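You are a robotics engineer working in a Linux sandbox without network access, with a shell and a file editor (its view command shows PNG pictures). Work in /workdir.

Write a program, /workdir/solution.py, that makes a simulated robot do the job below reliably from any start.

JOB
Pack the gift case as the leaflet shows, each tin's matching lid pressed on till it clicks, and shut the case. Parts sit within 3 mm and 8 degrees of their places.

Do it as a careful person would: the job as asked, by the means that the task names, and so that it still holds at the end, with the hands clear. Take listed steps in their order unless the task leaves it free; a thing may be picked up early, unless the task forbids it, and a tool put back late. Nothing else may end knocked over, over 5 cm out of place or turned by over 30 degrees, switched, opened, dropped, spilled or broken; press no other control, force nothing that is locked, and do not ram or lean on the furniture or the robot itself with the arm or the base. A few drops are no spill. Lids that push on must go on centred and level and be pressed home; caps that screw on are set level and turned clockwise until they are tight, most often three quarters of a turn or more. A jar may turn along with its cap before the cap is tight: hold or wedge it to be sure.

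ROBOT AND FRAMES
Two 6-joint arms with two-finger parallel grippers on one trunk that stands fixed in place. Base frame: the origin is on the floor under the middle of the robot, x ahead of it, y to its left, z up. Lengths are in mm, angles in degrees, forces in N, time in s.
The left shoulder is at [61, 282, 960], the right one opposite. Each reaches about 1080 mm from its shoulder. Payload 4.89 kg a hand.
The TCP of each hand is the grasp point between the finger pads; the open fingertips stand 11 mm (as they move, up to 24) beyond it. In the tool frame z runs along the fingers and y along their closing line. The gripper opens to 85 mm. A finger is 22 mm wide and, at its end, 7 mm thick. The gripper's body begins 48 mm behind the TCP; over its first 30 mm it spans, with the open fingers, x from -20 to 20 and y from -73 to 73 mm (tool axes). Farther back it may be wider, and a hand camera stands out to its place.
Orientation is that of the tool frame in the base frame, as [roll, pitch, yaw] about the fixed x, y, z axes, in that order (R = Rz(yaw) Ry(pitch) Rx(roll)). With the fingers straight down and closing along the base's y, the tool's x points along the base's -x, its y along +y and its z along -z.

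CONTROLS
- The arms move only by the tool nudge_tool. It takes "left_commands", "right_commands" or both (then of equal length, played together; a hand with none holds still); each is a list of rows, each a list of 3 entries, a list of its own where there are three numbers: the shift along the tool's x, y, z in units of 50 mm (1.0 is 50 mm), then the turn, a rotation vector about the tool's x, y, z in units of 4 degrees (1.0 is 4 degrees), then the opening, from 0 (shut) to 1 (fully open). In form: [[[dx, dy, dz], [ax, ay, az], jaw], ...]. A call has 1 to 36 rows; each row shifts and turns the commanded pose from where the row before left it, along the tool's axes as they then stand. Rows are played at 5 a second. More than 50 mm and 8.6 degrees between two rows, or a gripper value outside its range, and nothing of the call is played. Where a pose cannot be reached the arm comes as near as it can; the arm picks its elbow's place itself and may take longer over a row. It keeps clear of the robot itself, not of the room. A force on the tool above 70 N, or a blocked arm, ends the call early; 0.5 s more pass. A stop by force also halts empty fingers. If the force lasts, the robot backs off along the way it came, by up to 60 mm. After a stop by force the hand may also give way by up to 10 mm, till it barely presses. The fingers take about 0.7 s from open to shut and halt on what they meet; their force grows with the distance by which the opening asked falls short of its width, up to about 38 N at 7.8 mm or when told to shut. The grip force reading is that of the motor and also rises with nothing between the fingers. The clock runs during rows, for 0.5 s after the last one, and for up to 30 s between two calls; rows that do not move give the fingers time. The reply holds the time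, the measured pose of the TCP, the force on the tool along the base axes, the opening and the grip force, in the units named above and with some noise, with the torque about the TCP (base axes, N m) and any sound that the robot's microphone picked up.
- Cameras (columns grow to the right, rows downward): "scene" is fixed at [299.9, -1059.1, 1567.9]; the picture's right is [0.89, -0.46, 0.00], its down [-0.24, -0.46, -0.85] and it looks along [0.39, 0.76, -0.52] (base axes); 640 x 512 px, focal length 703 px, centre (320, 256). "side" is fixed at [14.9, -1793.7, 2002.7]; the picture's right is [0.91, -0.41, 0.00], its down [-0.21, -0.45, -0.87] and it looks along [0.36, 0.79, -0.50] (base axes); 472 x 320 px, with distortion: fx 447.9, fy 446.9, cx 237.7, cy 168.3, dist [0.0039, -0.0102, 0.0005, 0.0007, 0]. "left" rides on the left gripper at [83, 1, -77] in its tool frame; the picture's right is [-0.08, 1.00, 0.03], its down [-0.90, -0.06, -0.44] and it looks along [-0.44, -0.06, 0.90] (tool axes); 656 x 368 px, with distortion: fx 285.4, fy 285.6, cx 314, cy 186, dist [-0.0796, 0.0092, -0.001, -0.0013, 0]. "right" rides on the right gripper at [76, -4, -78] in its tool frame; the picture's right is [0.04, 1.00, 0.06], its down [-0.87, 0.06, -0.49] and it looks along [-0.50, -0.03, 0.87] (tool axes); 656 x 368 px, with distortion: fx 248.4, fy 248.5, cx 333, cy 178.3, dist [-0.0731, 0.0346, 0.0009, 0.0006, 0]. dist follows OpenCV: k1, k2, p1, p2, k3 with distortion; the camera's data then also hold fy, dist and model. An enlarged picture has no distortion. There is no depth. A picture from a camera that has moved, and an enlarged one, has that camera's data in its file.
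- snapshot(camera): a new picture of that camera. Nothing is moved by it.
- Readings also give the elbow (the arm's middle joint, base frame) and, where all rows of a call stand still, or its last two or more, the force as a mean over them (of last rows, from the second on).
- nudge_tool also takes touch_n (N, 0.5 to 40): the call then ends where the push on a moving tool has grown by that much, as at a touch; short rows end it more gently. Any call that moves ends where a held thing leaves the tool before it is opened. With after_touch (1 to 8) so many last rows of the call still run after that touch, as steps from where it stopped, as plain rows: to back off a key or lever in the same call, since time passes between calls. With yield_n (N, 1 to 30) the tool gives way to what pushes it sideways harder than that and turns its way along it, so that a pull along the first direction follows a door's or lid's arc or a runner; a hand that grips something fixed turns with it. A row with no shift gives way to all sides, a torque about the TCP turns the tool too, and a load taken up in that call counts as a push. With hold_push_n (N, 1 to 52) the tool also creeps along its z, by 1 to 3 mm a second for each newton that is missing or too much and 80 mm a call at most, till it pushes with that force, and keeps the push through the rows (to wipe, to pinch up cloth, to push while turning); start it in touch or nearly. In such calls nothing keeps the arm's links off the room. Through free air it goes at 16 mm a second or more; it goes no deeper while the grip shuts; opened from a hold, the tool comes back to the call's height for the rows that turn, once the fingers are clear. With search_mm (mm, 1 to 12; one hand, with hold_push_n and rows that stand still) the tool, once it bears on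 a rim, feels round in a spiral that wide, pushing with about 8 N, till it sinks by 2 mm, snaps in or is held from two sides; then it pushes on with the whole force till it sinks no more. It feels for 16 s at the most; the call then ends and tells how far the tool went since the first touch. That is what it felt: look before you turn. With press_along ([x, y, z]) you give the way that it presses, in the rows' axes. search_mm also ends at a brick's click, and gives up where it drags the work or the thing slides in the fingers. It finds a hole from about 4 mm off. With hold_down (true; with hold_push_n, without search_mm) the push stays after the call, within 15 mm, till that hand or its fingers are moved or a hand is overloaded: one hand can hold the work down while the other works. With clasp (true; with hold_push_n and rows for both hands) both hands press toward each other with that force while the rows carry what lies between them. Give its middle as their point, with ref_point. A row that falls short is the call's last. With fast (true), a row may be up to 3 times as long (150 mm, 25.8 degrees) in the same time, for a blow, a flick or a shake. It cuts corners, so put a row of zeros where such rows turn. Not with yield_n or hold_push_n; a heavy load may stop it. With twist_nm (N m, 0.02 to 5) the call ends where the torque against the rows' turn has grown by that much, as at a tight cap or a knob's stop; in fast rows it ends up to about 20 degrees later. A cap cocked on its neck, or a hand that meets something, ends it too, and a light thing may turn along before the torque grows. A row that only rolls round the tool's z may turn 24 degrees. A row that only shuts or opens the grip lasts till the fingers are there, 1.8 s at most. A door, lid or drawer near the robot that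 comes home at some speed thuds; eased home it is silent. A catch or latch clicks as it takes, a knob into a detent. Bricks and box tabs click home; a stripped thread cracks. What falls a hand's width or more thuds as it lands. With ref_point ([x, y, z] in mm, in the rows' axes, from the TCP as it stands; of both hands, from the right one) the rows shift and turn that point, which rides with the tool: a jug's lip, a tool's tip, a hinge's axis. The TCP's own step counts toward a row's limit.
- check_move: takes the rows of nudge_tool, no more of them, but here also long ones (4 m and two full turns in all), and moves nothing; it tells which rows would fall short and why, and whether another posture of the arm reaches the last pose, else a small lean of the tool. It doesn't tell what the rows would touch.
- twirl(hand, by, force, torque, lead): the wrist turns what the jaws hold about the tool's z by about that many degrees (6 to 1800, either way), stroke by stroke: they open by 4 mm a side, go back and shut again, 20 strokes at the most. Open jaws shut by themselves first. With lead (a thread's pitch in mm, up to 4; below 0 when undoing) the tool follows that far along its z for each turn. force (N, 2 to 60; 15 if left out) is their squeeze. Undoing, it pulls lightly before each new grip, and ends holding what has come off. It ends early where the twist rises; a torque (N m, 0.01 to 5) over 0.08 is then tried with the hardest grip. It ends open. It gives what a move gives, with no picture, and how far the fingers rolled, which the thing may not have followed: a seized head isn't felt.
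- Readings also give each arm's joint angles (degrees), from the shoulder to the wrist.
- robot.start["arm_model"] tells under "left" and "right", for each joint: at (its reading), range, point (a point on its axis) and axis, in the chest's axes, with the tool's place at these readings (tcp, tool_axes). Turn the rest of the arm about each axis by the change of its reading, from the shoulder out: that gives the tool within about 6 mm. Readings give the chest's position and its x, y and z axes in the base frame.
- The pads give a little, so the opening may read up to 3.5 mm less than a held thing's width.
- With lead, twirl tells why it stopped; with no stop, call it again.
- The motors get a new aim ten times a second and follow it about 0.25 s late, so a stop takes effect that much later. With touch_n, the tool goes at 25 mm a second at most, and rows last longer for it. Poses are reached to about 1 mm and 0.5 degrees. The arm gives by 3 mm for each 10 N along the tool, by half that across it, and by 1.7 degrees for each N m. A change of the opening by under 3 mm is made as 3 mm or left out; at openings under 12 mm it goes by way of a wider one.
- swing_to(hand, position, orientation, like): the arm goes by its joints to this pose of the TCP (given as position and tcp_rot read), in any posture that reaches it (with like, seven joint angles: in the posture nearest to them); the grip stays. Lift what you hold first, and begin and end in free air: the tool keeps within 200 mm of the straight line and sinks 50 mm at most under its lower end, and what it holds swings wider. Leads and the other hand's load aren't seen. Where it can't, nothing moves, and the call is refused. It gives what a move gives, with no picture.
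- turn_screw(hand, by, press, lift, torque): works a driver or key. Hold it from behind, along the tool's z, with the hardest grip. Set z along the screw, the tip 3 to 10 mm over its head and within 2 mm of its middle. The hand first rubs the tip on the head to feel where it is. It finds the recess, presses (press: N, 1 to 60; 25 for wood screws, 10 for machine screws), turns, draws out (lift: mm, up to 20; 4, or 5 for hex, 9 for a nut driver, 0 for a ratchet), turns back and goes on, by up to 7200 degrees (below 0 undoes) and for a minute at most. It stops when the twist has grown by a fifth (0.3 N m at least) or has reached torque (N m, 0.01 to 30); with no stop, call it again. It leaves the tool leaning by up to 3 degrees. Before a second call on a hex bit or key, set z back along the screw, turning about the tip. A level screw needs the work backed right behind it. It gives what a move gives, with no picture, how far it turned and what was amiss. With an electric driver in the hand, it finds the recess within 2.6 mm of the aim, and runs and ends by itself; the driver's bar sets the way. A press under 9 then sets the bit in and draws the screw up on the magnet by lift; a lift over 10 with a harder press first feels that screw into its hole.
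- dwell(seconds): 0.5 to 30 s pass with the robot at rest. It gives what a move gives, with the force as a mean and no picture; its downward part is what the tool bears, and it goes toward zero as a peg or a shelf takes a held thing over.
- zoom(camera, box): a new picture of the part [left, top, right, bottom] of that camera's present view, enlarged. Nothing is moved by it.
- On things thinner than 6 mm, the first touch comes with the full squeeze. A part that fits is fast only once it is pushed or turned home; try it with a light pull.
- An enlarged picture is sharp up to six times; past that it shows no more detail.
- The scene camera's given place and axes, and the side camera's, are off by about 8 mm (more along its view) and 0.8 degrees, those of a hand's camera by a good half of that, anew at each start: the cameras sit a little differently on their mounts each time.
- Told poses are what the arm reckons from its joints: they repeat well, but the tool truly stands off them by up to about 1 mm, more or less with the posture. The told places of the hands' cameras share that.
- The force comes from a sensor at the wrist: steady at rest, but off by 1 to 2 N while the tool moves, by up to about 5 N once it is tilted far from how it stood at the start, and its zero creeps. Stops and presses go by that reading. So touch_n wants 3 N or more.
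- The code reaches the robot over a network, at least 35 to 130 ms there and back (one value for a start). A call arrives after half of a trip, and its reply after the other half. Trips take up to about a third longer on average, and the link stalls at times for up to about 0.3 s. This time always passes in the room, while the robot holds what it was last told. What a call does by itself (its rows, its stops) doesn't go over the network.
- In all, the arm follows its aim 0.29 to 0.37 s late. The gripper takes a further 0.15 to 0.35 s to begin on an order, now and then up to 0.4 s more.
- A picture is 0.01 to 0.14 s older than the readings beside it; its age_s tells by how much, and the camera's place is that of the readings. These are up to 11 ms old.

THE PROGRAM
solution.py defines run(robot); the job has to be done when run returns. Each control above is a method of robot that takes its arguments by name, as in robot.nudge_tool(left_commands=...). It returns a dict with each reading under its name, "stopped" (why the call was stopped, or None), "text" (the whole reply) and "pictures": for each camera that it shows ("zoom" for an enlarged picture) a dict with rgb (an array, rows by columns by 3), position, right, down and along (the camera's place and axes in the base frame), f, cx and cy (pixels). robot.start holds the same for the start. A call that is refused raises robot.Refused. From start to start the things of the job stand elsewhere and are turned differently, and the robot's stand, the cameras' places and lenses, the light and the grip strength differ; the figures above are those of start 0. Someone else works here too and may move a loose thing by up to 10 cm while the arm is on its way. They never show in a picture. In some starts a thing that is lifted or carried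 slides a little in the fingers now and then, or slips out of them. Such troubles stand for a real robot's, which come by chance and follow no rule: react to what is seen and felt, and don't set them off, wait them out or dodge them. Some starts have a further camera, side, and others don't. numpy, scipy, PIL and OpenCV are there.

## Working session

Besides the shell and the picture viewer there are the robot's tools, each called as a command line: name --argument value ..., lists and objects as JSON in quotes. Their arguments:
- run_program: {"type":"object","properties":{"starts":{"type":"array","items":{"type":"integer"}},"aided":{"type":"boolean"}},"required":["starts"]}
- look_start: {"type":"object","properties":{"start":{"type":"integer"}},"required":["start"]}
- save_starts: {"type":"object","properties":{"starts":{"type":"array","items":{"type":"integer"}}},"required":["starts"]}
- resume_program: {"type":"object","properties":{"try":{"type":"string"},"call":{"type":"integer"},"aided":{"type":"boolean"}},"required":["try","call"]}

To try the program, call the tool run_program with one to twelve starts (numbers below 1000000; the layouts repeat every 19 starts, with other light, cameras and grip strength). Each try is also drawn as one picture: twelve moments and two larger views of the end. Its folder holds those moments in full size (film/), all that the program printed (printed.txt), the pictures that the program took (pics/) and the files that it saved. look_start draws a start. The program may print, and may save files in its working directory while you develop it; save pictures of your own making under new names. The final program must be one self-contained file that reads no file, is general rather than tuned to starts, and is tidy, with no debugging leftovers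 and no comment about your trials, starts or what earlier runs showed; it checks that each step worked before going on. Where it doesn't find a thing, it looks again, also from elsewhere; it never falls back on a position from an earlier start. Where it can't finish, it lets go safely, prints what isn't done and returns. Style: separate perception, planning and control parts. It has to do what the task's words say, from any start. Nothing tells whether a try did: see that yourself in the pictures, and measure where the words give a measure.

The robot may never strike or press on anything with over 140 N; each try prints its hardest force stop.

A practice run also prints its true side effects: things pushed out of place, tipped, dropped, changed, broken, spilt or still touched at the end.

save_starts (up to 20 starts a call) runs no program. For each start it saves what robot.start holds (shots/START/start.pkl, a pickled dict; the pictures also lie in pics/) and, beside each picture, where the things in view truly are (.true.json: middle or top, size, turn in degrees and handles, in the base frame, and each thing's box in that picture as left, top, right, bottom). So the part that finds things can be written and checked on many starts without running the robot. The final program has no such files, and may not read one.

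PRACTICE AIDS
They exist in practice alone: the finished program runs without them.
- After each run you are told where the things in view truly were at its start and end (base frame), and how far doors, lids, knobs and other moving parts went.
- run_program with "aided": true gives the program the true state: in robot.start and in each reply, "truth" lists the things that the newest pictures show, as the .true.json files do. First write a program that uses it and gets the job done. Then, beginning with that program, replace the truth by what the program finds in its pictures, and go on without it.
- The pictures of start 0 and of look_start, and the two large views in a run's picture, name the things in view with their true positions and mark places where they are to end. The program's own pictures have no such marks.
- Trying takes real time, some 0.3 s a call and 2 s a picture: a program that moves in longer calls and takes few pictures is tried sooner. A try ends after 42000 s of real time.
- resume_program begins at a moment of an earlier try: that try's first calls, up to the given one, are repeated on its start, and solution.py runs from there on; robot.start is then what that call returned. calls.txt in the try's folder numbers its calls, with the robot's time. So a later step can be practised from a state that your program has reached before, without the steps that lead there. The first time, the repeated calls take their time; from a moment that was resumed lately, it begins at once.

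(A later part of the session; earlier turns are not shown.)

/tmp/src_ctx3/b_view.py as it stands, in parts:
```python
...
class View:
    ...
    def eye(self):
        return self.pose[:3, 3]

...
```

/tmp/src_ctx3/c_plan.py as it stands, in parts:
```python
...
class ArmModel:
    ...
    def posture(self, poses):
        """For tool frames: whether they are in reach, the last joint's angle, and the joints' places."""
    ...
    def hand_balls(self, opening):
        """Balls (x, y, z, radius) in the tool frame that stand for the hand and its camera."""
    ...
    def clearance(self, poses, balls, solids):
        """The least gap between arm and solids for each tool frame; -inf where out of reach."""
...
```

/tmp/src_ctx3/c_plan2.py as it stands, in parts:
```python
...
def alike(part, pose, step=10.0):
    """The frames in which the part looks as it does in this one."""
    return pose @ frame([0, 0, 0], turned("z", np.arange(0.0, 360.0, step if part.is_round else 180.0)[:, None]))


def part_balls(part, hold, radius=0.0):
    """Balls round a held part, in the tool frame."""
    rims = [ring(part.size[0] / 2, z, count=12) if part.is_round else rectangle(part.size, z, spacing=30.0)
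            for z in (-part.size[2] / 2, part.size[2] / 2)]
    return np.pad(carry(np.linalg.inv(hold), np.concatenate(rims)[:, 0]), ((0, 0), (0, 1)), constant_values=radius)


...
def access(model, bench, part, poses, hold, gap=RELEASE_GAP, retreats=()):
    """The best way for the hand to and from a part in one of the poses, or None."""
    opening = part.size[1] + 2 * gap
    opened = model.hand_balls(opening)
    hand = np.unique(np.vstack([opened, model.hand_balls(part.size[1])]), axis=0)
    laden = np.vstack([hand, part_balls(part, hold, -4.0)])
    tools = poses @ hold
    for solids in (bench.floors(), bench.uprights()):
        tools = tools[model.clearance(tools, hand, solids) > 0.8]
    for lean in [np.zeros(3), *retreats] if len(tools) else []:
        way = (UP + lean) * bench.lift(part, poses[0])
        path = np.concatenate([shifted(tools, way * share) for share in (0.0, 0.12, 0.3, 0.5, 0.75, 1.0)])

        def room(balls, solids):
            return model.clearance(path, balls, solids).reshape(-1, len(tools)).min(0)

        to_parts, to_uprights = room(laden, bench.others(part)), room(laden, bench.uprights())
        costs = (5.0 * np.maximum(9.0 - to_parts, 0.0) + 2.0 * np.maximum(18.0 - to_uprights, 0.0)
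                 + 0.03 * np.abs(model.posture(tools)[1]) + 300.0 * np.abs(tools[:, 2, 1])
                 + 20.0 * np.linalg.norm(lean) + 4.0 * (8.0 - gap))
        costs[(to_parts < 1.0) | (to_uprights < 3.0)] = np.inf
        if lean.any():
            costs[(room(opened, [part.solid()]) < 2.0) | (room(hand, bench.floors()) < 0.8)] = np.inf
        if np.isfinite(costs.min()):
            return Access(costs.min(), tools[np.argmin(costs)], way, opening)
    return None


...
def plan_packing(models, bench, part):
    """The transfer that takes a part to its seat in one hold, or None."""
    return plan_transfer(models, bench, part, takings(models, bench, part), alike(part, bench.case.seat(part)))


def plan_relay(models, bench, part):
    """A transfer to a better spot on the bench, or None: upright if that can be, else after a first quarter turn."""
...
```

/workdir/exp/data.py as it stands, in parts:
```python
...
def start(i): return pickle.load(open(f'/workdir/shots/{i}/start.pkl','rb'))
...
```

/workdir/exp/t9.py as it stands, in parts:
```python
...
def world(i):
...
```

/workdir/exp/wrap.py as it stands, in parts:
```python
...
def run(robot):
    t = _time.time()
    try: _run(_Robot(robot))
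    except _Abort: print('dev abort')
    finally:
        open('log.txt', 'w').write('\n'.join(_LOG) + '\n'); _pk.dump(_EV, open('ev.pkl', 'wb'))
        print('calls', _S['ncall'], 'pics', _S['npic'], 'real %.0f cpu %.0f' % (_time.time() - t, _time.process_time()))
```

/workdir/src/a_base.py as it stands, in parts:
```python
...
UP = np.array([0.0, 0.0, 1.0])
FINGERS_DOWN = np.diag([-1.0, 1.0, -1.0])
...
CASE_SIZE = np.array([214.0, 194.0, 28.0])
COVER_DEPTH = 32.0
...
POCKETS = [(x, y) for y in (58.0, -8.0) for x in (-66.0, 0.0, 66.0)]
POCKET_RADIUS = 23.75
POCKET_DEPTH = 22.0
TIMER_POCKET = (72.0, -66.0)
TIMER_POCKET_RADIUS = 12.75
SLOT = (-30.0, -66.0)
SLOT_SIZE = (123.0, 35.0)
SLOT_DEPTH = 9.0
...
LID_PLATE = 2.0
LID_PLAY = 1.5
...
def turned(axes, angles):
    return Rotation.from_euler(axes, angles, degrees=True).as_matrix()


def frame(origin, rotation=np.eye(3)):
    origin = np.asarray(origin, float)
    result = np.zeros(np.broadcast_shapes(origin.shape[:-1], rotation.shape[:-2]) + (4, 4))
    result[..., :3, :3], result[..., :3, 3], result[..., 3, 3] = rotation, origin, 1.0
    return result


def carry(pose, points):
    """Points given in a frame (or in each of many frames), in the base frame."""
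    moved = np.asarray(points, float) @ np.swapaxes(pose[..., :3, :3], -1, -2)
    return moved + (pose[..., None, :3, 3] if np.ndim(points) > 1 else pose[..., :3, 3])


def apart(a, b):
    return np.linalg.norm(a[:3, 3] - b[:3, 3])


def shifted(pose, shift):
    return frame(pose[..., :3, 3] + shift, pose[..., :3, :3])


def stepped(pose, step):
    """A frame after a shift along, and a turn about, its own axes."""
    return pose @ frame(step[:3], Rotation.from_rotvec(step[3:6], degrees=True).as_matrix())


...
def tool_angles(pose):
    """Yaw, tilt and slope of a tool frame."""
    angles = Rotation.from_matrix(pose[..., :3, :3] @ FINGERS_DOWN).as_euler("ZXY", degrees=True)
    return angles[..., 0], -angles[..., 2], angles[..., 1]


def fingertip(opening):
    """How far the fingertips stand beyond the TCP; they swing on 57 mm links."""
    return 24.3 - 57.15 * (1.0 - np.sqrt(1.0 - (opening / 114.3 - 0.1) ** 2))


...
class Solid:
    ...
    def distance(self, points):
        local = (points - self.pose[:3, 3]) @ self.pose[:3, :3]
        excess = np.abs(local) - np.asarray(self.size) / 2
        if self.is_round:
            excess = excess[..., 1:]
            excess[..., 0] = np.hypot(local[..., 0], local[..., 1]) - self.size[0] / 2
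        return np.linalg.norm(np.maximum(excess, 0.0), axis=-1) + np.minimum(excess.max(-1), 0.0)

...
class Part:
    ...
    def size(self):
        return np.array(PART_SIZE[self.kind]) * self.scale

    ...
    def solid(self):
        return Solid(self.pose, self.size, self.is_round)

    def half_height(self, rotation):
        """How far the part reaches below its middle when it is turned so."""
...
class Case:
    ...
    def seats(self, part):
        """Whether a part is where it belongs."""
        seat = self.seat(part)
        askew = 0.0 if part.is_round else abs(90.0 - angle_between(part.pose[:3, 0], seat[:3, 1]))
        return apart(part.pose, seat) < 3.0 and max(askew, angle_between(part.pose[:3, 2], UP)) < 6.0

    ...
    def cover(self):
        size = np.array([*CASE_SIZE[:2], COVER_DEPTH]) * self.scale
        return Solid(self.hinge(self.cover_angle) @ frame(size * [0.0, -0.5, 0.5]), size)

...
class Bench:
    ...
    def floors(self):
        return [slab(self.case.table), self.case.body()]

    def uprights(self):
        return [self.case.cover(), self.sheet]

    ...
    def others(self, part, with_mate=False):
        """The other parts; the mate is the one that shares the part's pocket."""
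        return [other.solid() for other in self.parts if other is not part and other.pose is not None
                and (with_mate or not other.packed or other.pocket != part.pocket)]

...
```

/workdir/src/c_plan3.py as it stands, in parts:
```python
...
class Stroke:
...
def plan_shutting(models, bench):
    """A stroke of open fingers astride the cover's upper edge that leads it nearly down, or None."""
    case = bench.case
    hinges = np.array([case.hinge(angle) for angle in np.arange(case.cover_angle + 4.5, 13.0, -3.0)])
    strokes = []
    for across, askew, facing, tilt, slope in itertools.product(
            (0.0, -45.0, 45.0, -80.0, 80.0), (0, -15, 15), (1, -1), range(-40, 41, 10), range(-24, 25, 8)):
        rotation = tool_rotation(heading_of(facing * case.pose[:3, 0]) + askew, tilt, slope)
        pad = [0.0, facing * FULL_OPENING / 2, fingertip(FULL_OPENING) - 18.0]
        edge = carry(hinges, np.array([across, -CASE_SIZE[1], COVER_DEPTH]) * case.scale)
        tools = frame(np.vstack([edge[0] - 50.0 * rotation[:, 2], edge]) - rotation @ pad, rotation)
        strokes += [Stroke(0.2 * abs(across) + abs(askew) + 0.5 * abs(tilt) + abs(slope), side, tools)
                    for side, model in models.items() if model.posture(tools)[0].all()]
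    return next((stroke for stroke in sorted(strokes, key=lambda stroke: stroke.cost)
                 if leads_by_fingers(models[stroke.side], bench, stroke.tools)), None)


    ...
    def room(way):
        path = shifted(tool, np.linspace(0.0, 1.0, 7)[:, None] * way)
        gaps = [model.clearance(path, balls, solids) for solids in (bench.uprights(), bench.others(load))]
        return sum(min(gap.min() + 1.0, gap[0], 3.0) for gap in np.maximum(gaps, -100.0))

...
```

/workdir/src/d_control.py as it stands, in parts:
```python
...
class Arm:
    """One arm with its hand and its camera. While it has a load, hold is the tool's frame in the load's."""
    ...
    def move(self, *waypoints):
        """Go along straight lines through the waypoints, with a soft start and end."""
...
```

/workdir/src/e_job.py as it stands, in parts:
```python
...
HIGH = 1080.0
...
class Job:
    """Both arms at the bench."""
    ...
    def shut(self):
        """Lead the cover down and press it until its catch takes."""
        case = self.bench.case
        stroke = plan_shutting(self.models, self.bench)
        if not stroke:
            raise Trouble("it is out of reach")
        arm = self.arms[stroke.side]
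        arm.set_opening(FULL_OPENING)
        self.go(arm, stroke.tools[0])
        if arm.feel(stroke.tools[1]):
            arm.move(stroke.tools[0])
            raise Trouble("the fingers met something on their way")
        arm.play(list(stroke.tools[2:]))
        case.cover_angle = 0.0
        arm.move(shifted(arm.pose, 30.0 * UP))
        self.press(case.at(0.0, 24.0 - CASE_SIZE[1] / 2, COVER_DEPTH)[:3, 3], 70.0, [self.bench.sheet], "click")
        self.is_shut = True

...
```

run_program --starts '[0,2,12]' --aided true

```text
start 0: the program crashed; ended at 90 s after 36 calls; force stops 0; side effects: none; picture: runs/015_start0/film.png
truly, at the start (base frame, mm): gift case middle [762.0, 146.0, 750.0], turned -83.0 degrees; gift tin middle [811.0, 369.0, 758.0], turned -20.0 degrees; gift tin middle [960.0, 460.0, 758.0], turned 31.0 degrees; gift tin middle [694.0, -20.0, 758.0], turned -128.0 degrees; gift tin middle [667.0, 355.0, 758.0], turned 7.0 degrees; gift tin middle [821.0, 479.0, 758.0], turned -15.0 degrees; tea infuser middle [889.0, 359.0, 757.0], turned -79.0 degrees; sand timer middle [626.0, 193.0, 760.0], turned -8.0 degrees; bamboo scoop middle [797.0, -148.0, 745.0], turned 23.0 degrees; gift tin lid middle [731.0, -267.0, 742.0], turned -71.0 degrees; gift tin lid middle [684.0, -145.0, 742.0], turned 102.0 degrees; gift tin lid middle [829.0, -53.0, 742.0], turned -129.0 degrees; gift tin lid middle [913.0, 18.0, 742.0], turned -124.0 degrees; gift tin lid middle [908.0, -161.0, 742.0], turned -179.0 degrees; gift case lid middle [907.0, 163.0, 841.0], turned to 110.0 degrees (shut 0.0, open 110.0)
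truly, at the end (base frame, mm): gift case middle [762.0, 146.0, 750.0], turned -83.0 degrees; gift tin middle [811.0, 369.0, 758.0], turned -20.0 degrees; gift tin middle [960.0, 460.0, 758.0], turned 31.0 degrees; gift tin middle [694.0, -20.0, 758.0], turned -128.0 degrees; gift tin middle [667.0, 355.0, 758.0], turned 7.0 degrees; gift tin middle [754.0, 145.0, 764.0], turned -39.0 degrees; tea infuser middle [889.0, 359.0, 757.0], turned -79.0 degrees; sand timer middle [626.0, 193.0, 760.0], turned -8.0 degrees; bamboo scoop middle [797.0, -148.0, 745.0], turned 23.0 degrees; gift tin lid middle [731.0, -267.0, 742.0], turned -71.0 degrees; gift tin lid middle [684.0, -145.0, 742.0], turned 102.0 degrees; gift tin lid middle [829.0, -53.0, 742.0], turned -129.0 degrees; gift tin lid middle [913.0, 18.0, 742.0], turned -124.0 degrees; gift tin lid middle [908.0, -161.0, 742.0], turned -179.0 degrees; gift case lid middle [907.0, 163.0, 841.0], turned to 110.0 degrees (shut 0.0, open 110.0)
truly, parts that move: gift case lid turns from 0 (shut) to 110 (open) degrees: 110 at the start, 110 to 110 on the way, 110 at the end
calls 36 pics 12 real 105 cpu 29
Traceback (most recent call last):
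  File "solution.py", line 1889, in run
    try: _run(_Robot(robot))
         ~~~~^^^^^^^^^^^^^^^
  File "solution.py", line 1829, in run
    job.do()
    ~~~~~~^^
  File "solution.py", line 1816, in do
    self.pack(part)
    ~~~~~~~~~^^^^^^
  File "solution.py", line 1782, in pack
    self.advance(part)
    ~~~~~~~~~~~~^^^^^^
  File "solution.py", line 1774, in advance
    self.take(part, plan)
    ~~~~~~~~~^^^^^^^^^^^^
  File "solution.py", line 1854, in new
    fn(*a, **k); return old(*a, **k)
                        ~~~^^^^^^^^^
  File "solution.py", line 1651, in take
    self.go(arm, pick.hover)
    ~~~~~~~^^^^^^^^^^^^^^^^^
  File "solution.py", line 1521, in go
    self.travel(arm, pose)
    ~~~~~~~~~~~^^^^^^^^^^^
  File "solution.py", line 1507, in travel
    self.rise(arm)
    ~~~~~~~~~^^^^^
  File "solution.py", line 1498, in rise
    way = plan_rise(arm.model, self.bench, arm.pose, arm.balls(), arm.load)
  File "solution.py", line 1332, in plan_rise
    return max(ways, key=room)
  File "solution.py", line 1329, in room
    gaps = [model.clearance(path, balls, solids) for solids in (bench.uprights(), bench.others(load))]
                                                                                  ~~~~~~~~~~~~^^^^^^
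  File "solution.py", line 258, in others
    and (with_mate or not other.packed or other.pocket != part.pocket)]
                                                          ^^^^^^^^^^^
AttributeError: 'NoneType' object has no attribute 'pocket'

start 2: the program crashed; ended at 92 s after 39 calls; force stops 0; side effects: none; picture: runs/015_start2/film.png
truly, at the start (base frame, mm): gift case middle [783.0, 77.0, 746.0], turned -96.0 degrees; gift tin middle [812.0, 453.0, 754.0], turned 12.0 degrees; gift tin middle [847.0, 224.0, 754.0], turned 172.0 degrees; gift tin middle [634.0, 414.0, 754.0], turned -112.0 degrees; gift tin middle [996.0, 308.0, 754.0], turned -172.0 degrees; gift tin middle [944.0, 175.0, 754.0], turned -87.0 degrees; tea infuser middle [641.0, 233.0, 753.0], turned -42.0 degrees; sand timer middle [738.0, 293.0, 756.0], turned -51.0 degrees; bamboo scoop middle [865.0, -86.0, 741.0], turned 159.0 degrees; gift tin lid middle [733.0, -304.0, 738.0], turned 71.0 degrees; gift tin lid middle [825.0, -437.0, 738.0], turned 103.0 degrees; gift tin lid middle [907.0, -251.0, 738.0], turned -113.0 degrees; gift tin lid middle [780.0, -136.0, 738.0], turned -76.0 degrees; gift tin lid middle [674.0, -68.0, 738.0], turned -45.0 degrees
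truly, at the end (base frame, mm): gift case middle [783.0, 77.0, 746.0], turned -96.0 degrees; gift tin middle [812.0, 453.0, 754.0], turned 12.0 degrees; gift tin middle [847.0, 224.0, 754.0], turned 172.0 degrees; gift tin middle [634.0, 414.0, 754.0], turned -112.0 degrees; gift tin middle [996.0, 308.0, 754.0], turned -172.0 degrees; gift tin middle [776.0, 78.0, 760.0], turned -112.0 degrees; tea infuser middle [641.0, 233.0, 753.0], turned -42.0 degrees; sand timer middle [738.0, 293.0, 756.0], turned -51.0 degrees; bamboo scoop middle [865.0, -86.0, 741.0], turned 159.0 degrees; gift tin lid middle [733.0, -304.0, 738.0], turned 71.0 degrees; gift tin lid middle [825.0, -437.0, 738.0], turned 103.0 degrees; gift tin lid middle [907.0, -251.0, 738.0], turned -113.0 degrees; gift tin lid middle [780.0, -136.0, 738.0], turned -76.0 degrees; gift tin lid middle [674.0, -68.0, 738.0], turned -45.0 degrees; gift case lid middle [928.0, 62.0, 837.0], turned to 110.0 degrees (shut 0.0, open 110.0); leaflet middle [1145.0, -134.0, 860.0], turned -79.0 degrees
truly, parts that move: gift case lid turns from 0 (shut) to 110 (open) degrees: 110 at the start, 110 to 110 on the way, 110 at the end
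calls 39 pics 12 real 102 cpu 25
Traceback (most recent call last):
  File "solution.py", line 1889, in run
    try: _run(_Robot(robot))
         ~~~~^^^^^^^^^^^^^^^
  File "solution.py", line 1829, in run
    job.do()
    ~~~~~~^^
  File "solution.py", line 1816, in do
    self.pack(part)
    ~~~~~~~~~^^^^^^
  File "solution.py", line 1782, in pack
    self.advance(part)
    ~~~~~~~~~~~~^^^^^^
  File "solution.py", line 1774, in advance
    self.take(part, plan)
    ~~~~~~~~~^^^^^^^^^^^^
  File "solution.py", line 1854, in new
    fn(*a, **k); return old(*a, **k)
                        ~~~^^^^^^^^^
  File "solution.py", line 1651, in take
    self.go(arm, pick.hover)
    ~~~~~~~^^^^^^^^^^^^^^^^^
  File "solution.py", line 1521, in go
    self.travel(arm, pose)
    ~~~~~~~~~~~^^^^^^^^^^^
  File "solution.py", line 1507, in travel
    self.rise(arm)
    ~~~~~~~~~^^^^^
  File "solution.py", line 1498, in rise
    way = plan_rise(arm.model, self.bench, arm.pose, arm.balls(), arm.load)
  File "solution.py", line 1332, in plan_rise
    return max(ways, key=room)
  File "solution.py", line 1329, in room
    gaps = [model.clearance(path, balls, solids) for solids in (bench.uprights(), bench.others(load))]
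                                                                                  ~~~~~~~~~~~~^^^^^^
  File "solution.py", line 258, in others
    and (with_mate or not other.packed or other.pocket != part.pocket)]
                                                          ^^^^^^^^^^^
AttributeError: 'NoneType' object has no attribute 'pocket'

start 12: the program crashed; ended at 87 s after 36 calls; force stops 0; side effects: none; picture: runs/015_start12/film.png
truly, at the start (base frame, mm): gift case middle [761.0, -220.0, 755.0], turned 155.0 degrees; gift tin middle [1006.0, -255.0, 763.0], turned 83.0 degrees; gift tin middle [873.0, 62.0, 763.0], turned 56.0 degrees; gift tin middle [759.0, 161.0, 763.0], turned 90.0 degrees; gift tin middle [818.0, -63.0, 763.0], turned 149.0 degrees; gift tin middle [1012.0, 6.0, 763.0], turned 7.0 degrees; tea infuser middle [649.0, -109.0, 763.0], turned 51.0 degrees; sand timer middle [713.0, -31.0, 765.0], turned -174.0 degrees; bamboo scoop middle [690.0, -457.0, 751.0], turned -140.0 degrees; gift tin lid middle [630.0, -303.0, 748.0], turned 87.0 degrees; gift tin lid middle [876.0, -490.0, 748.0], turned 68.0 degrees; gift tin lid middle [541.0, -600.0, 748.0], turned -6.0 degrees; gift tin lid middle [697.0, -553.0, 748.0], turned 10.0 degrees; gift tin lid middle [899.0, -361.0, 748.0], turned 82.0 degrees; gift case lid middle [701.0, -350.0, 844.0], turned to 110.0 degrees (shut 0.0, open 110.0)
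truly, at the end (base frame, mm): gift case middle [761.0, -220.0, 755.0], turned 155.0 degrees; gift tin middle [1006.0, -255.0, 763.0], turned 83.0 degrees; gift tin middle [873.0, 62.0, 763.0], turned 56.0 degrees; gift tin middle [759.0, 161.0, 763.0], turned 90.0 degrees; gift tin middle [818.0, -63.0, 763.0], turned 149.0 degrees; gift tin middle [765.0, -213.0, 769.0], turned -58.0 degrees; tea infuser middle [649.0, -109.0, 763.0], turned 51.0 degrees; sand timer middle [713.0, -31.0, 765.0], turned -174.0 degrees; bamboo scoop middle [690.0, -457.0, 751.0], turned -140.0 degrees; gift tin lid middle [630.0, -303.0, 748.0], turned 87.0 degrees; gift tin lid middle [876.0, -490.0, 748.0], turned 68.0 degrees; gift tin lid middle [541.0, -600.0, 748.0], turned -6.0 degrees; gift tin lid middle [697.0, -553.0, 748.0], turned 10.0 degrees; gift tin lid middle [899.0, -361.0, 748.0], turned 82.0 degrees; gift case lid middle [701.0, -350.0, 844.0], turned to 110.0 degrees (shut 0.0, open 110.0)
truly, parts that move: gift case lid turns from 0 (shut) to 110 (open) degrees: 110 at the start, 110 to 110 on the way, 110 at the end
calls 36 pics 12 real 97 cpu 22
Traceback (most recent call last):
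  File "solution.py", line 1889, in run
    try: _run(_Robot(robot))
         ~~~~^^^^^^^^^^^^^^^
  File "solution.py", line 1829, in run
    job.do()
    ~~~~~~^^
  File "solution.py", line 1816, in do
    self.pack(part)
    ~~~~~~~~~^^^^^^
  File "solution.py", line 1782, in pack
    self.advance(part)
    ~~~~~~~~~~~~^^^^^^
  File "solution.py", line 1774, in advance
    self.take(part, plan)
    ~~~~~~~~~^^^^^^^^^^^^
  File "solution.py", line 1854, in new
    fn(*a, **k); return old(*a, **k)
                        ~~~^^^^^^^^^
  File "solution.py", line 1651, in take
    self.go(arm, pick.hover)
    ~~~~~~~^^^^^^^^^^^^^^^^^
  File "solution.py", line 1520, in go
    self.park(other)
    ~~~~~~~~~^^^^^^^
  File "solution.py", line 1514, in park
    self.travel(arm, high_pose(arm.side, *PARKING))
    ~~~~~~~~~~~^^^^^^^^^^^^^^^^^^^^^^^^^^^^^^^^^^^^
  File "solution.py", line 1507, in travel
    self.rise(arm)
    ~~~~~~~~~^^^^^
  File "solution.py", line 1498, in rise
    way = plan_rise(arm.model, self.bench, arm.pose, arm.balls(), arm.load)
  File "solution.py", line 1332, in plan_rise
    return max(ways, key=room)
  File "solution.py", line 1329, in room
    gaps = [model.clearance(path, balls, solids) for solids in (bench.uprights(), bench.others(load))]
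                                                                                  ~~~~~~~~~~~~^^^^^^
  File "solution.py", line 258, in others
    and (with_mate or not other.packed or other.pocket != part.pocket)]
                                                          ^^^^^^^^^^^
AttributeError: 'NoneType' object has no attribute 'pocket'
```

```bash
cd /workdir && cat exp/t9.py; cat exp/data.py | head -50
```

```text
from dev import *
import pickle,os
std=dict(zip(('green','red','yellow','blue','white','steel'),POCKETS))
if not os.path.exists('/workdir/exp/layouts.pkl'):
    D={}
    for i in range(19):
        S=data.start(i)
        for p in S['pictures'].values(): p.pop('rgb')
        D[i]=(data.truths(data.load(i)),S)
    pickle.dump(D,open('/workdir/exp/layouts.pkl','wb'))
D=pickle.load(open('/workdir/exp/layouts.pkl','rb'))
def world(i):
    T,S=D[i]; case=true_case(T); parts=[]
    for k in [c+' tin' for c in COLOURS]+[c+' lid' for c in COLOURS]+['bamboo scoop','sand timer','steel infuser']:
        t=T[k]; c,kind=k.split(); p=Part(kind,{'sand':'wooden','bamboo':'wooden'}.get(c,c),case.scale,std.get(c,SLOT if kind=='scoop' else TIMER_POCKET))
        p.pose=frame([*t['centre'][:2],case.table+p.size[2]/2],turned('z',t['yaw'])); parts.append(p)
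    t=T['leaflet']; sheet=Solid(frame(t['centre'],turned('xz',(55,t['yaw']))),SHEET_SIZE*t['size'][0]/770)
    pts=np.vstack([[p.pose[:2,3] for p in parts],carry(case.pose,rectangle(CASE_SIZE*case.scale,0)[:,0])[:,:2]])
    bench=Bench(case,sheet,parts,cv2.convexHull(pts.astype(np.float32)))
    models={h:ArmModel(S['arm_model'][h],np.array(S['chest position']),np.linalg.inv(frame(S[h+'_position'],turned('xyz',S[h+'_tcp_rot'])))@camera_frame(S['pictures'][h])) for h in('left','right')}
    return bench,models
def simulate(bench,models,only=None):
    out=[]
    for p in bench.parts:
        s=p.colour[0]+p.kind[0]+':'
        for k in range(4 if only is None or p in only else 0):
            tr=plan_packing(models,bench,p); final=bool(tr)
            tr=tr or plan_relay(models,bench,p)
            if tr is None:
                sw=plan_drag(models,bench,p,{h:high_pose(h,*PARKING) for h in models})
                s+='DRAG(%s)'%(sw and np.round(tool_angles(sw.tools[0])))
                if sw: p.pose=shifted(p.pose,(sw.tools[2]-sw.tools[1])[:3,3]); continue
            if tr is None: s+='FAIL'; break
            a=tool_angles(tr.pick.tool)
            s+='%s%d%s%s%s'%(tr.side[0].upper(),round(float(a[1])),'s%d'%a[2] if abs(a[2])>1 else '','/' if tr.pick.way[:2].any() else '','(%d)'%tr.cost if tr.cost>75 else ''); p.pose=tr.target
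            if final: break
        p.pose=bench.case.seat(p); p.packed=True
        if s[-1]!=':': out.append(s)
    if only is not None: return out
    sw=plan_shutting(models,bench)
    out.append('cover:'+('FAIL' if sw is None else '%s%s(%d)'%(sw.side[0],np.round(tool_angles(sw.tools[0])[1:]),sw.cost)))
    return out
if __name__=='__main__':
    for i in map(int,sys.argv[1:]):
        t=time.time(); print(i,*[o for o in simulate(*world(i)) if not o.endswith((':L0',':R0'))],'%.0fs'%(time.time()-t),flush=True)
"""offline data access"""
import glob, json, pickle, cv2, numpy as np, os
def rundir(i):
    return [d for d in sorted(glob.glob(f'/workdir/runs/0*_start{i}')) if os.path.exists(d+'/log.pkl') and int(d.split('/')[-1][:3])<=10][-1]
def picture(f):
    p=json.load(open(f[:-4]+'.json')); p['rgb']=cv2.imread(f)[...,::-1].copy(); p['file']=f; return p
def load(i):
    d=rundir(i); L=pickle.load(open(d+'/log.pkl','rb'))
    fs=[f for f in sorted(glob.glob(d+'/pics/*.png')) if '/000_' not in f]
    assert len(fs)==len(L)
    for l,f in zip(L,fs): l['pic']=picture(f)
    return L
def start(i): return pickle.load(open(f'/workdir/shots/{i}/start.pkl','rb'))
def truths(L):
    """ordered truth by merging the partial orders"""
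    import itertools
    items={}; before=set()
    for l in L:
        ks=[(t['name'],tuple(t['centre'])) for t in l['truth']]
        for k,t in zip(ks,l['truth']): items[k]=t
        before|=set(itertools.combinations(ks,2))
    out={}
    for name,kind in (('gift tin','tin'),('gift tin lid','lid')):
        ks=[k for k in items if k[0]==name]
        ks.sort(key=lambda k:sum((o,k) in before for o in items if o[0]==name))
        assert len(ks)==5,ks
        for k,c in zip(ks,('green','red','yellow','blue','white')): out[c+' '+kind]=items[k]
    for name,key in (('gift case','case'),('tea infuser','steel infuser'),('sand timer','sand timer'),('bamboo scoop','bamboo scoop'),('leaflet','leaflet'),('gift case lid','cover')):
        for k in items:
            if k[0]==name: out[key]=items[k]
    return out
```

```bash
cd /workdir && export OMP_NUM_THREADS=1 OPENBLAS_NUM_THREADS=1 && python - <<'EOF'
p='/workdir/src/a_base.py'; s=open(p).read()
p='/workdir/src/c_plan3.py'; s=open(p).read()
s=s.replace("bench.others(load))","bench.others(load, True))")
open(p,'w').write(s)
EOF
cat > exp/mock.py <<'EOF'
"""kinematic stand-in for the robot, with perception replaced by the truth: tests logic and planning. mock.py SLIPRATE layouts..."""
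import dev,copy,t9
from dev import *
G=vars(dev)
class Mock:
    class Refused(Exception): pass
    def __init__(s,i,rate,seed):
        s.W,s.models=t9.world(i%19); s.start=copy.deepcopy(t9.D[i%19][1]); s.rng=np.random.default_rng(seed); s.rate=rate
        s.pose={h:frame(s.start[h+'_position'],turned('xyz',s.start[h+'_tcp_rot'])) for h in s.models}; s.w={h:85. for h in s.models}
        s.held=None; s.calls=0; s.rows=0; s.notes=[]; s.P={str(p):p for p in s.W.parts}; s.snapped=set(); s.drops=0
    def height(s,pts,skip):
        c=s.W.case; l=carry(np.linalg.inv(c.pose),pts)/c.scale; h=np.where((abs(l[:,:2])<CASE_SIZE[:2]/2).all(1),c.top,c.table)
        for xy,r in [(p,POCKET_RADIUS+.7) for p in POCKETS]+[(TIMER_POCKET,TIMER_POCKET_RADIUS+.7)]: h[np.linalg.norm(l[:,:2]-xy,axis=1)<r]=c.top-POCKET_DEPTH*c.scale
        h[(abs(l[:,:2]-SLOT)<np.array(SLOT_SIZE)/2).all(1)]=c.top-SLOT_DEPTH*c.scale
        if c.cover_angle<5: h[h>c.table]=c.top+COVER_DEPTH*c.scale
        return h
    def touching(s,h):
        b=part_balls(s.held[0],s.held[1]) if s.held and s.held[2]==h else s.models[h].hand_balls(s.w[h])[:18]
        pts=carry(s.pose[h],b[:,:3]); p=s.held and s.held[0]
        if (pts[:,2]<s.height(pts,p)-0.01).any(): return True
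        if p and p.kind=='lid': pts=carry(p.pose,[[0,0,p.size[2]/2-LID_PLATE-LID_PLAY]])
        return any(o.solid().distance(pts).min()<-.01 for o in s.W.parts if o is not p)
    def drop(s,p):
        c=s.W.case; s.drops+=1
        for k in range(999):
            lean=s.rng.choice([0,0,90,180] if p.kind in('tin','infuser','timer') else [0,0,180]); R=turned('yz',[lean,s.rng.uniform(0,360)])
            pose=frame([*(p.pose[:2,3]+s.rng.normal(0,20+k,2)),0],R); pts=carry(pose,np.vstack([part_balls(p,np.eye(4))[:,:3],[0,0,0]])); hs=s.height(pts,p)
            pose[2,3]=hs.max()+p.half_height(R); pts[:,2]+=pose[2,3]
            if hs.max()>c.table and hs.min()==c.table: continue
            if min(o.distance(pts).min() for o in s.W.others(p,True)+s.W.uprights())>1: break
        p.pose=pose; s.notes.append('drop(%s %d%s)'%(p,lean,' on case'*int(hs.max()>c.table)))
    def snapshot(s,camera): return {'pictures':{camera:None}}
    def nudge_tool(s,touch_n=None,hold_push_n=None,press_along=None,**k):
        (key,rows),=k.items(); h=key[:-9]; s.calls+=1; stopped=None; heard=''; m=s.models[h]
        assert 1<=len(rows)<=36
        for sh,tu,jaw in rows:
            st=np.r_[np.array(sh)*50,np.array(tu)*4]; assert np.linalg.norm(st[:3])<=50 and np.linalg.norm(st[3:])<=8.6,st; s.rows+=1
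            a=s.pose[h]
            for f in np.linspace(0,1,9)[1:] if touch_n else [1]:
                s.pose[h]=stepped(a,st*f)
                if s.held and s.held[2]==h: s.held[0].pose=s.pose[h]@np.linalg.inv(s.held[1])
                if touch_n and s.touching(h): stopped='touch'; break
            if not m.posture(s.pose[h][None])[0][0]: s.note('reach')
            w=jaw*85; tcp=carry(s.pose[h],[[x,0,fingertip(w)-z] for x in(-10,0,10) for z in (2,8)])
            if s.held and s.held[2]==h:
                if w>s.w[h]: s.held=None; s.w[h]=w
                elif s.rng.random()<s.rate*np.linalg.norm(st[:3])/400: p=s.held[0]; s.held=None; s.drop(p); s.w[h]=w; stopped='the held thing left the tool'
            else:
                for p in s.W.parts:
                    if w<p.size[1]<s.w[h] and p.solid().distance(tcp).min()<0: s.held=(p,np.linalg.inv(p.pose)@s.pose[h],h); w=p.size[1]
                s.w[h]=w
            b=m.hand_balls(s.w[h]); mine=s.held and s.held[2]==h and s.held[0]
            if mine: b=np.vstack([b,part_balls(mine,s.held[1])])
            for p in s.W.parts:
                if p is not mine and m.clearance(s.pose[h][None],b,[p.solid()])[0]<-1.5 and not(mine and mine.kind=='lid' and mine.pocket==p.pocket) and not stopped: s.note('hit %s'%p)
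            if -1e9<m.clearance(s.pose[h][None],b,[s.W.sheet])[0]<0: s.note('hit sheet')
            c=s.W.case
            while c.cover_angle>0 and -1e9<m.clearance(s.pose[h][None],b,[c.cover()])[0]<0:
                if len(s.snapped)<5: s.note('hit cover'); break
                c.cover_angle=c.cover_angle-1 if c.cover_angle>60 else 0
            if hold_push_n:
                for p in s.W.parts:
                    if p.solid().distance(tcp).min()<5 and c.cover_angle:
                        p.pose=shifted(p.pose,(s.pose[h]-a)[:3,3])
                        if hold_push_n>20 and p.kind=='lid': heard='snap'; s.snapped.add(p)
                if not c.cover_angle: heard='click'
            if stopped: break
        r={'stopped':stopped,'heard':heard}
        for h,p in s.pose.items(): r.update({h+'_position':p[:3,3],h+'_tcp_rot':Rotation.from_matrix(p[:3,:3]).as_euler('xyz',degrees=True),h+'_opening':s.w[h]})
        return r
    def note(s,t):
        if not s.notes or s.notes[-1]!=t: s.notes.append(t)
def trial(i,rate):
    R=Mock(i,rate,i)
    def survey(job):
        for arm in job.arms.values(): arm.move(frame([*arm.pose[:2,3],HIGH],FINGERS_DOWN))
        job.bench=copy.deepcopy(R.W)
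    Job.survey=survey; Arm.look=lambda a,*k:1
    true=lambda p:R.P[str(p)].pose.copy()
    G['fit_part']=lambda p,pose,*a,**k:(.7,true(p)) if apart(pose,true(p))<8 else (.1,pose)
    G['locate']=lambda p,*a,**k:(.7,true(p))
    G['measure_hold']=lambda p,tool,*a:(.7,np.linalg.inv(true(p))@tool)
    G['refit_case']=lambda b,*a:(.8,R.W.case.pose)
    G['cover_angle']=lambda *a:R.W.case.cover_angle
    G['print']=lambda t:R.notes.append('['+t+']') if 'slipped' not in t else 0
    for k,f in globals().get('EXTRA',{}).items(): G[k]=f
    t=time.time(); run(R)
    print(i,'ok' if all(R.W.case.seats(p) for p in R.W.parts) and len(R.snapped)==5 and not R.W.case.cover_angle else 'FAIL',R.calls,R.rows,'%.0fs'%(time.time()-t),*[n for n in R.notes if 'packed and shut' not in n][:30],flush=True)
    return R
if __name__=='__main__':
    for i in map(int,sys.argv[2:]): trial(i,float(sys.argv[1]))
EOF
cd exp; (python mock.py 0 0 1 2 3 4 5 6 7 8 9 > /tmp/a.txt 2>&1 &  python mock.py 0 10 11 12 13 14 15 16 17 18 > /tmp/b.txt 2>&1; wait); cat /tmp/a.txt /tmp/b.txt | cut -c1-400
```

```text
0 ok 181 1794 22s hit cover
1 ok 188 2145 25s hit cover reach hit white tin hit blue tin hit yellow tin hit green tin hit white lid hit blue lid hit yellow lid hit green lid hit wooden scoop hit wooden timer hit steel infuser reach hit white tin hit blue tin hit yellow tin hit green tin hit white lid hit blue lid hit yellow lid hit green lid hit wooden scoop hit wooden timer hit steel infuser reach hit white tin hit blue tin
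2 ok 207 2233 27s hit cover hit white lid hit cover [The wooden scoop: it does not go into its place.]
3 ok 204 2393 24s hit cover [The wooden scoop: it does not go into its place.]
4 ok 191 2097 24s hit cover reach hit white tin hit blue tin hit yellow tin hit red tin hit white lid hit blue lid hit yellow lid hit red lid hit green lid hit wooden scoop hit wooden timer hit steel infuser reach hit white tin hit blue tin hit yellow tin hit red tin hit white lid hit blue lid hit yellow lid hit red lid hit green lid hit wooden scoop hit wooden timer hit steel infuser reach hit wh
5 ok 201 2219 27s hit cover
6 ok 180 1668 22s
7 ok 196 2072 22s reach hit white tin hit yellow tin hit red tin hit green tin hit white lid hit yellow lid hit red lid hit green lid hit wooden scoop hit wooden timer hit steel infuser reach hit white tin hit yellow tin hit red tin hit green tin hit white lid hit yellow lid hit red lid hit green lid hit wooden scoop hit wooden timer hit steel infuser reach hit white tin hit yellow tin hit red tin
8 FAIL 175 1891 26s hit cover reach hit white tin hit blue tin hit yellow tin hit red tin hit green tin hit white lid hit blue lid hit yellow lid hit red lid hit green lid hit wooden scoop hit wooden timer reach hit white tin hit blue tin hit yellow tin hit red tin hit green tin hit white lid hit blue lid hit yellow lid hit red lid hit green lid hit wooden scoop hit wooden timer reach hit white ti
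9 ok 192 2211 22s hit cover
10 ok 187 1913 27s hit cover hit yellow lid
11 FAIL 166 1732 20s hit cover hit white lid hit cover hit white lid hit cover reach hit white tin hit blue tin hit yellow tin hit red tin hit green tin hit white lid hit blue lid hit yellow lid hit red lid hit green lid hit wooden scoop hit wooden timer reach hit white tin hit blue tin hit yellow tin hit red tin hit green tin hit white lid hit blue lid hit yellow lid hit red lid hit green lid hit
12 ok 200 2173 27s hit cover
13 FAIL 284 3310 94s [The white tin: the fingers did not come down round it.] [The white tin: the fingers did not come down round it.] [The white tin: the fingers did not come down round it.] [The white tin: the fingers did not come down round it.] [The white tin: the fingers did not come down round it.] [The white tin: the fingers did not come down round it.] [The white tin: the fingers did not c
14 ok 178 1966 23s hit cover hit white lid
15 ok 188 2014 23s reach hit white tin hit blue tin hit yellow tin hit red tin hit green tin hit white lid hit blue lid hit yellow lid hit red lid hit green lid hit wooden scoop hit wooden timer hit steel infuser reach hit white tin hit blue tin hit yellow tin hit red tin hit green tin hit white lid hit blue lid hit yellow lid hit red lid hit green lid hit wooden scoop hit wooden timer hit steel i
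16 ok 208 2464 36s hit cover reach hit white tin hit blue tin hit yellow tin hit red tin hit white lid hit blue lid hit yellow lid hit red lid hit green lid hit wooden scoop hit wooden timer hit steel infuser reach hit white tin hit blue tin hit yellow tin hit red tin hit white lid hit blue lid hit yellow lid hit red lid hit green lid hit wooden scoop hit wooden timer hit steel infuser reach hit w
17 ok 195 2280 24s hit cover reach hit white tin hit blue tin hit yellow tin hit green tin hit white lid hit blue lid hit yellow lid hit red lid hit green lid hit wooden scoop hit wooden timer hit steel infuser reach hit white tin hit blue tin hit yellow tin hit green tin hit white lid hit blue lid hit yellow lid hit red lid hit green lid hit wooden scoop hit wooden timer hit steel infuser reach h
18 FAIL 32 258 110s reach hit blue tin hit yellow tin hit red tin hit green tin hit white lid hit blue lid hit yellow lid hit red lid hit green lid hit wooden scoop hit wooden timer hit steel infuser reach hit blue tin hit yellow tin hit red tin hit green tin hit white lid hit blue lid hit yellow lid hit red lid hit green lid hit wooden scoop hit wooden timer hit steel infuser reach hit blue tin h
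```

```bash
cd /workdir/exp && export OMP_NUM_THREADS=1 OPENBLAS_NUM_THREADS=1 && python - <<'EOF'
p='mock.py'; s=open(p).read()
s=s.replace("""        if not s.notes or s.notes[-1]!=t: s.notes.append(t)""","""        f=sys._getframe(); names=[]
        while f:
            if f.f_code.co_filename.endswith('e_job.py'): names.append(f.f_code.co_name); part=f.f_locals.get('part','')
            if names and names[-1] in('advance','do','pack'): break
            f=f.f_back
        t='%s@%s:%s;'%(t,'<'.join(names[:-1]),part)
        if t not in s.notes: s.notes.append(t)""")
s=s.replace("and m.clearance(s.pose[h][None],b,[p.solid()])[0]<-1.5","and -1e9<m.clearance(s.pose[h][None],b,[p.solid()])[0]<-1.5")
s=s.replace("R.notes.append('['+t+']') if 'slipped' not in t else 0","R.notes.append('['+t+']') if 'slipped' not in t and '['+t+']' not in R.notes else 0")
open(p,'w').write(s)
EOF
cat > mk <<'EOF'
#!/bin/bash
# mk RATE layouts...
export OMP_NUM_THREADS=1 OPENBLAS_NUM_THREADS=1; cd /workdir/exp; r=$1; shift; a=("$@"); n=$(( (${#a[@]}+1)/2 ))
python mock.py $r ${a[@]:0:n} > /tmp/a.txt 2>&1 & python mock.py $r ${a[@]:n} > /tmp/b.txt 2>&1; wait; cat /tmp/a.txt /tmp/b.txt | cut -c1-${W:-330}
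EOF
chmod +x mk; ./mk 0 0 1 2 8 10 11 13 18
```

```text
0 ok 181 1794 23s hit cover@set_down:yellow tin;
1 ok 188 2145 23s hit cover@set_down:red tin; hit cover@take:green tin; reach@set_down:red lid; hit cover@set_down:green lid;
2 ok 207 2233 24s hit cover@set_down:yellow tin; hit cover@set_down:red tin; hit white lid@set_down:blue lid; hit cover@set_down:yellow lid; hit cover@touch<press:yellow lid; hit cover@travel<go<touch<press:yellow lid; [The wooden scoop: it does not go into its place.]
8 FAIL 175 1891 23s hit cover@set_down:yellow tin; hit cover@set_down:red lid; hit cover@touch<press:red lid; hit cover@travel<go<touch<press:red lid; reach@set_down:steel infuser; reach@views_of<review:steel infuser; [The job: the arm has no free way.] [Parking: the arm has no free way.] [Not done: the case is not shut.]
10 ok 187 1913 27s hit cover@set_down:green tin; hit yellow lid@set_down:red lid;
11 FAIL 166 1732 18s hit cover@set_down:green tin; hit white lid@set_down:red lid; hit cover@set_down:red lid; reach@set_down:steel infuser; reach@views_of<review:steel infuser; [The job: the arm has no free way.] [Parking: the arm has no free way.] [Not done: the case is not shut.]
13 FAIL 284 3310 83s [The white tin: the fingers did not come down round it.] hit cover@set_down:yellow tin; hit cover@take:red tin; hit cover@travel<go<take:red tin; hit cover@set_down:red tin; reach@set_down:red lid; reach@touch<press:red lid; [The red lid: the arm has no free way.] reach@views_of<<lambda><find:red lid; [Looki
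18 FAIL 32 258 123s reach@set_down:white tin; reach@take:blue tin; [The blue tin: the arm has no free way.] reach@views_of<<lambda><find:blue tin; [Looking for the blue tin: the arm has no free way.] reach@take:yellow tin; [The yellow tin: the arm has no free way.] reach@views_of<<lambda><find:yellow tin; [Looking for the yellow
```

```bash
cd /workdir/exp && python - <<'EOF'
p='mock.py'; s=open(p).read()
s=s.replace("""    true=lambda p:R.P[str(p)].pose.copy()""","""    def true(p,like=None):
        t=R.P[str(p)].pose.copy()
        if like is None: return t
        a=alike(p,t,.5); return a[np.argmax(np.sum(a[:,:3,:3]*like[:3,:3],(1,2)))]""")
s=s.replace("(.7,true(p)) if apart","(.7,true(p,pose)) if apart").replace("lambda p,tool,*a:(.7,np.linalg.inv(true(p))@tool)","lambda p,tool,hold,*a:(.7,np.linalg.inv(true(p,tool@np.linalg.inv(hold)))@tool)")
open(p,'w').write(s)
EOF
./mk 0 $(seq 0 18)
```

```text
0 ok 170 1388 19s
1 ok 172 1462 22s
2 ok 192 1759 27s [The wooden scoop: it does not go into its place.]
3 ok 190 1718 24s [The wooden scoop: it does not go into its place.]
4 ok 175 1602 23s
5 ok 185 1706 28s
6 ok 172 1500 23s
7 ok 171 1380 19s
8 ok 171 1472 25s
9 ok 171 1460 20s
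10 ok 178 1702 25s
11 ok 171 1360 19s
12 ok 186 1749 27s
13 FAIL 332 3689 37s [The white tin: the fingers did not come down round it.] [Not done: the white tin is not packed; the white lid is not packed; the case is not shut.]
14 ok 168 1382 24s
15 ok 177 1671 24s reach@shut:steel infuser; reach@touch<press<shut:steel infuser;
16 ok 189 1906 39s
17 ok 178 1725 25s
18 ok 174 1406 18s
```

```bash
cd /workdir/exp && export OMP_NUM_THREADS=1 && python - <<'EOF'
from t9 import *
b,m=world(13); p=b.parts[0]
tr=plan_packing(m,b,p) or plan_relay(m,b,p); print(tr.side,np.array(tool_angles(tr.pick.tool)),tr.pick.way,tr.pick.opening,tr.target[:3,3],p.pose[:3,3])
mo=m[tr.side]; path=shifted(tr.pick.tool,np.linspace(0,1,21)[:,None]*tr.pick.way); ba=mo.hand_balls(tr.pick.opening)
for n,s in dict(floor=b.floors(),up=b.uprights(),oth=b.others(p),me=[p.solid()]).items(): print(n,mo.clearance(path,ba,s).round(1))
EOF
```

```text
left [3. 5. 0.] [-12.64 -44.08  65.51] 64.14215686274511 [893.31 106.05 769.05] [980.   264.   762.77]
floor [31.7 34.9 35.3 34.8 34.8 35.2 36.1 36.5 37.4 38.6 40.2 42.1 44.3 46.7 49.3 52.1 55.1 58.1 61.3 64.6 67.9]
up [184.8 184.3 183.8 183.5 183.3 183.1 183.  183.  183.1 183.3 183.6 184.  184.4 185.  185.6 186.3 187.1 187.9 188.9 189.8 190.7]
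oth [117.5 120.3 123.1 125.6 128.3 130.9 133.7 136.5 139.3 142.2 145.1 148.1 151.1 154.2 157.3 160.4 163.6 166.8 170.  173.3 176.6]
me [ 8.   5.8  3.7  1.5 -0.6  0.9  3.2  6.4  9.7 13.  16.3 19.5 22.8 26.1 29.4 32.7 35.9 39.2 42.5 45.8 49. ]
```

```bash
cd /workdir && python - <<'EOF'
p='src/c_plan2.py'; s=open(p).read()
s=s.replace("for share in (0.0, 0.12, 0.3, 0.5, 0.75, 1.0)])","for share in np.linspace(0.0, 1.0, 10) ** 1.5])")
s=s.replace("room(opened, [part.solid()]) < 2.0","room(opened, [part.solid()]) < 3.0")
open(p,'w').write(s)
p='src/c_plan3.py'; s=open(p).read()
s=s.replace("np.vstack([edge[0] - 50.0 * rotation[:, 2], edge])","np.vstack([edge[0] - 50.0 * rotation[:, 2], edge, edge[-1] + 30.0 * UP])")
open(p,'w').write(s)
p='src/e_job.py'; s=open(p).read()
s=s.replace("        arm.move(shifted(arm.pose, 30.0 * UP))\n","")
open(p,'w').write(s)
EOF
exp/mk 0 $(seq 0 18) | tr '\n' '|'; ./build.sh exp/wrap.py
```

```text
0 ok 169 1386 24s|1 ok 171 1460 26s|2 ok 191 1757 28s [The wooden scoop: it does not go into its place.]|3 ok 189 1716 24s [The wooden scoop: it does not go into its place.]|4 ok 174 1600 26s|5 ok 184 1704 30s|6 ok 171 1498 25s|7 ok 170 1378 22s|8 ok 170 1470 31s|9 ok 170 1458 23s|10 ok 177 1700 31s|11 ok 170 1358 20s|12 ok 185 1747 26s|13 ok 186 1761 30s|14 ok 167 1380 23s|15 ok 174 1644 26s|16 ok 188 1904 49s|17 ok 177 1723 28s|18 ok 173 1404 20s|1892 solution.py
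```

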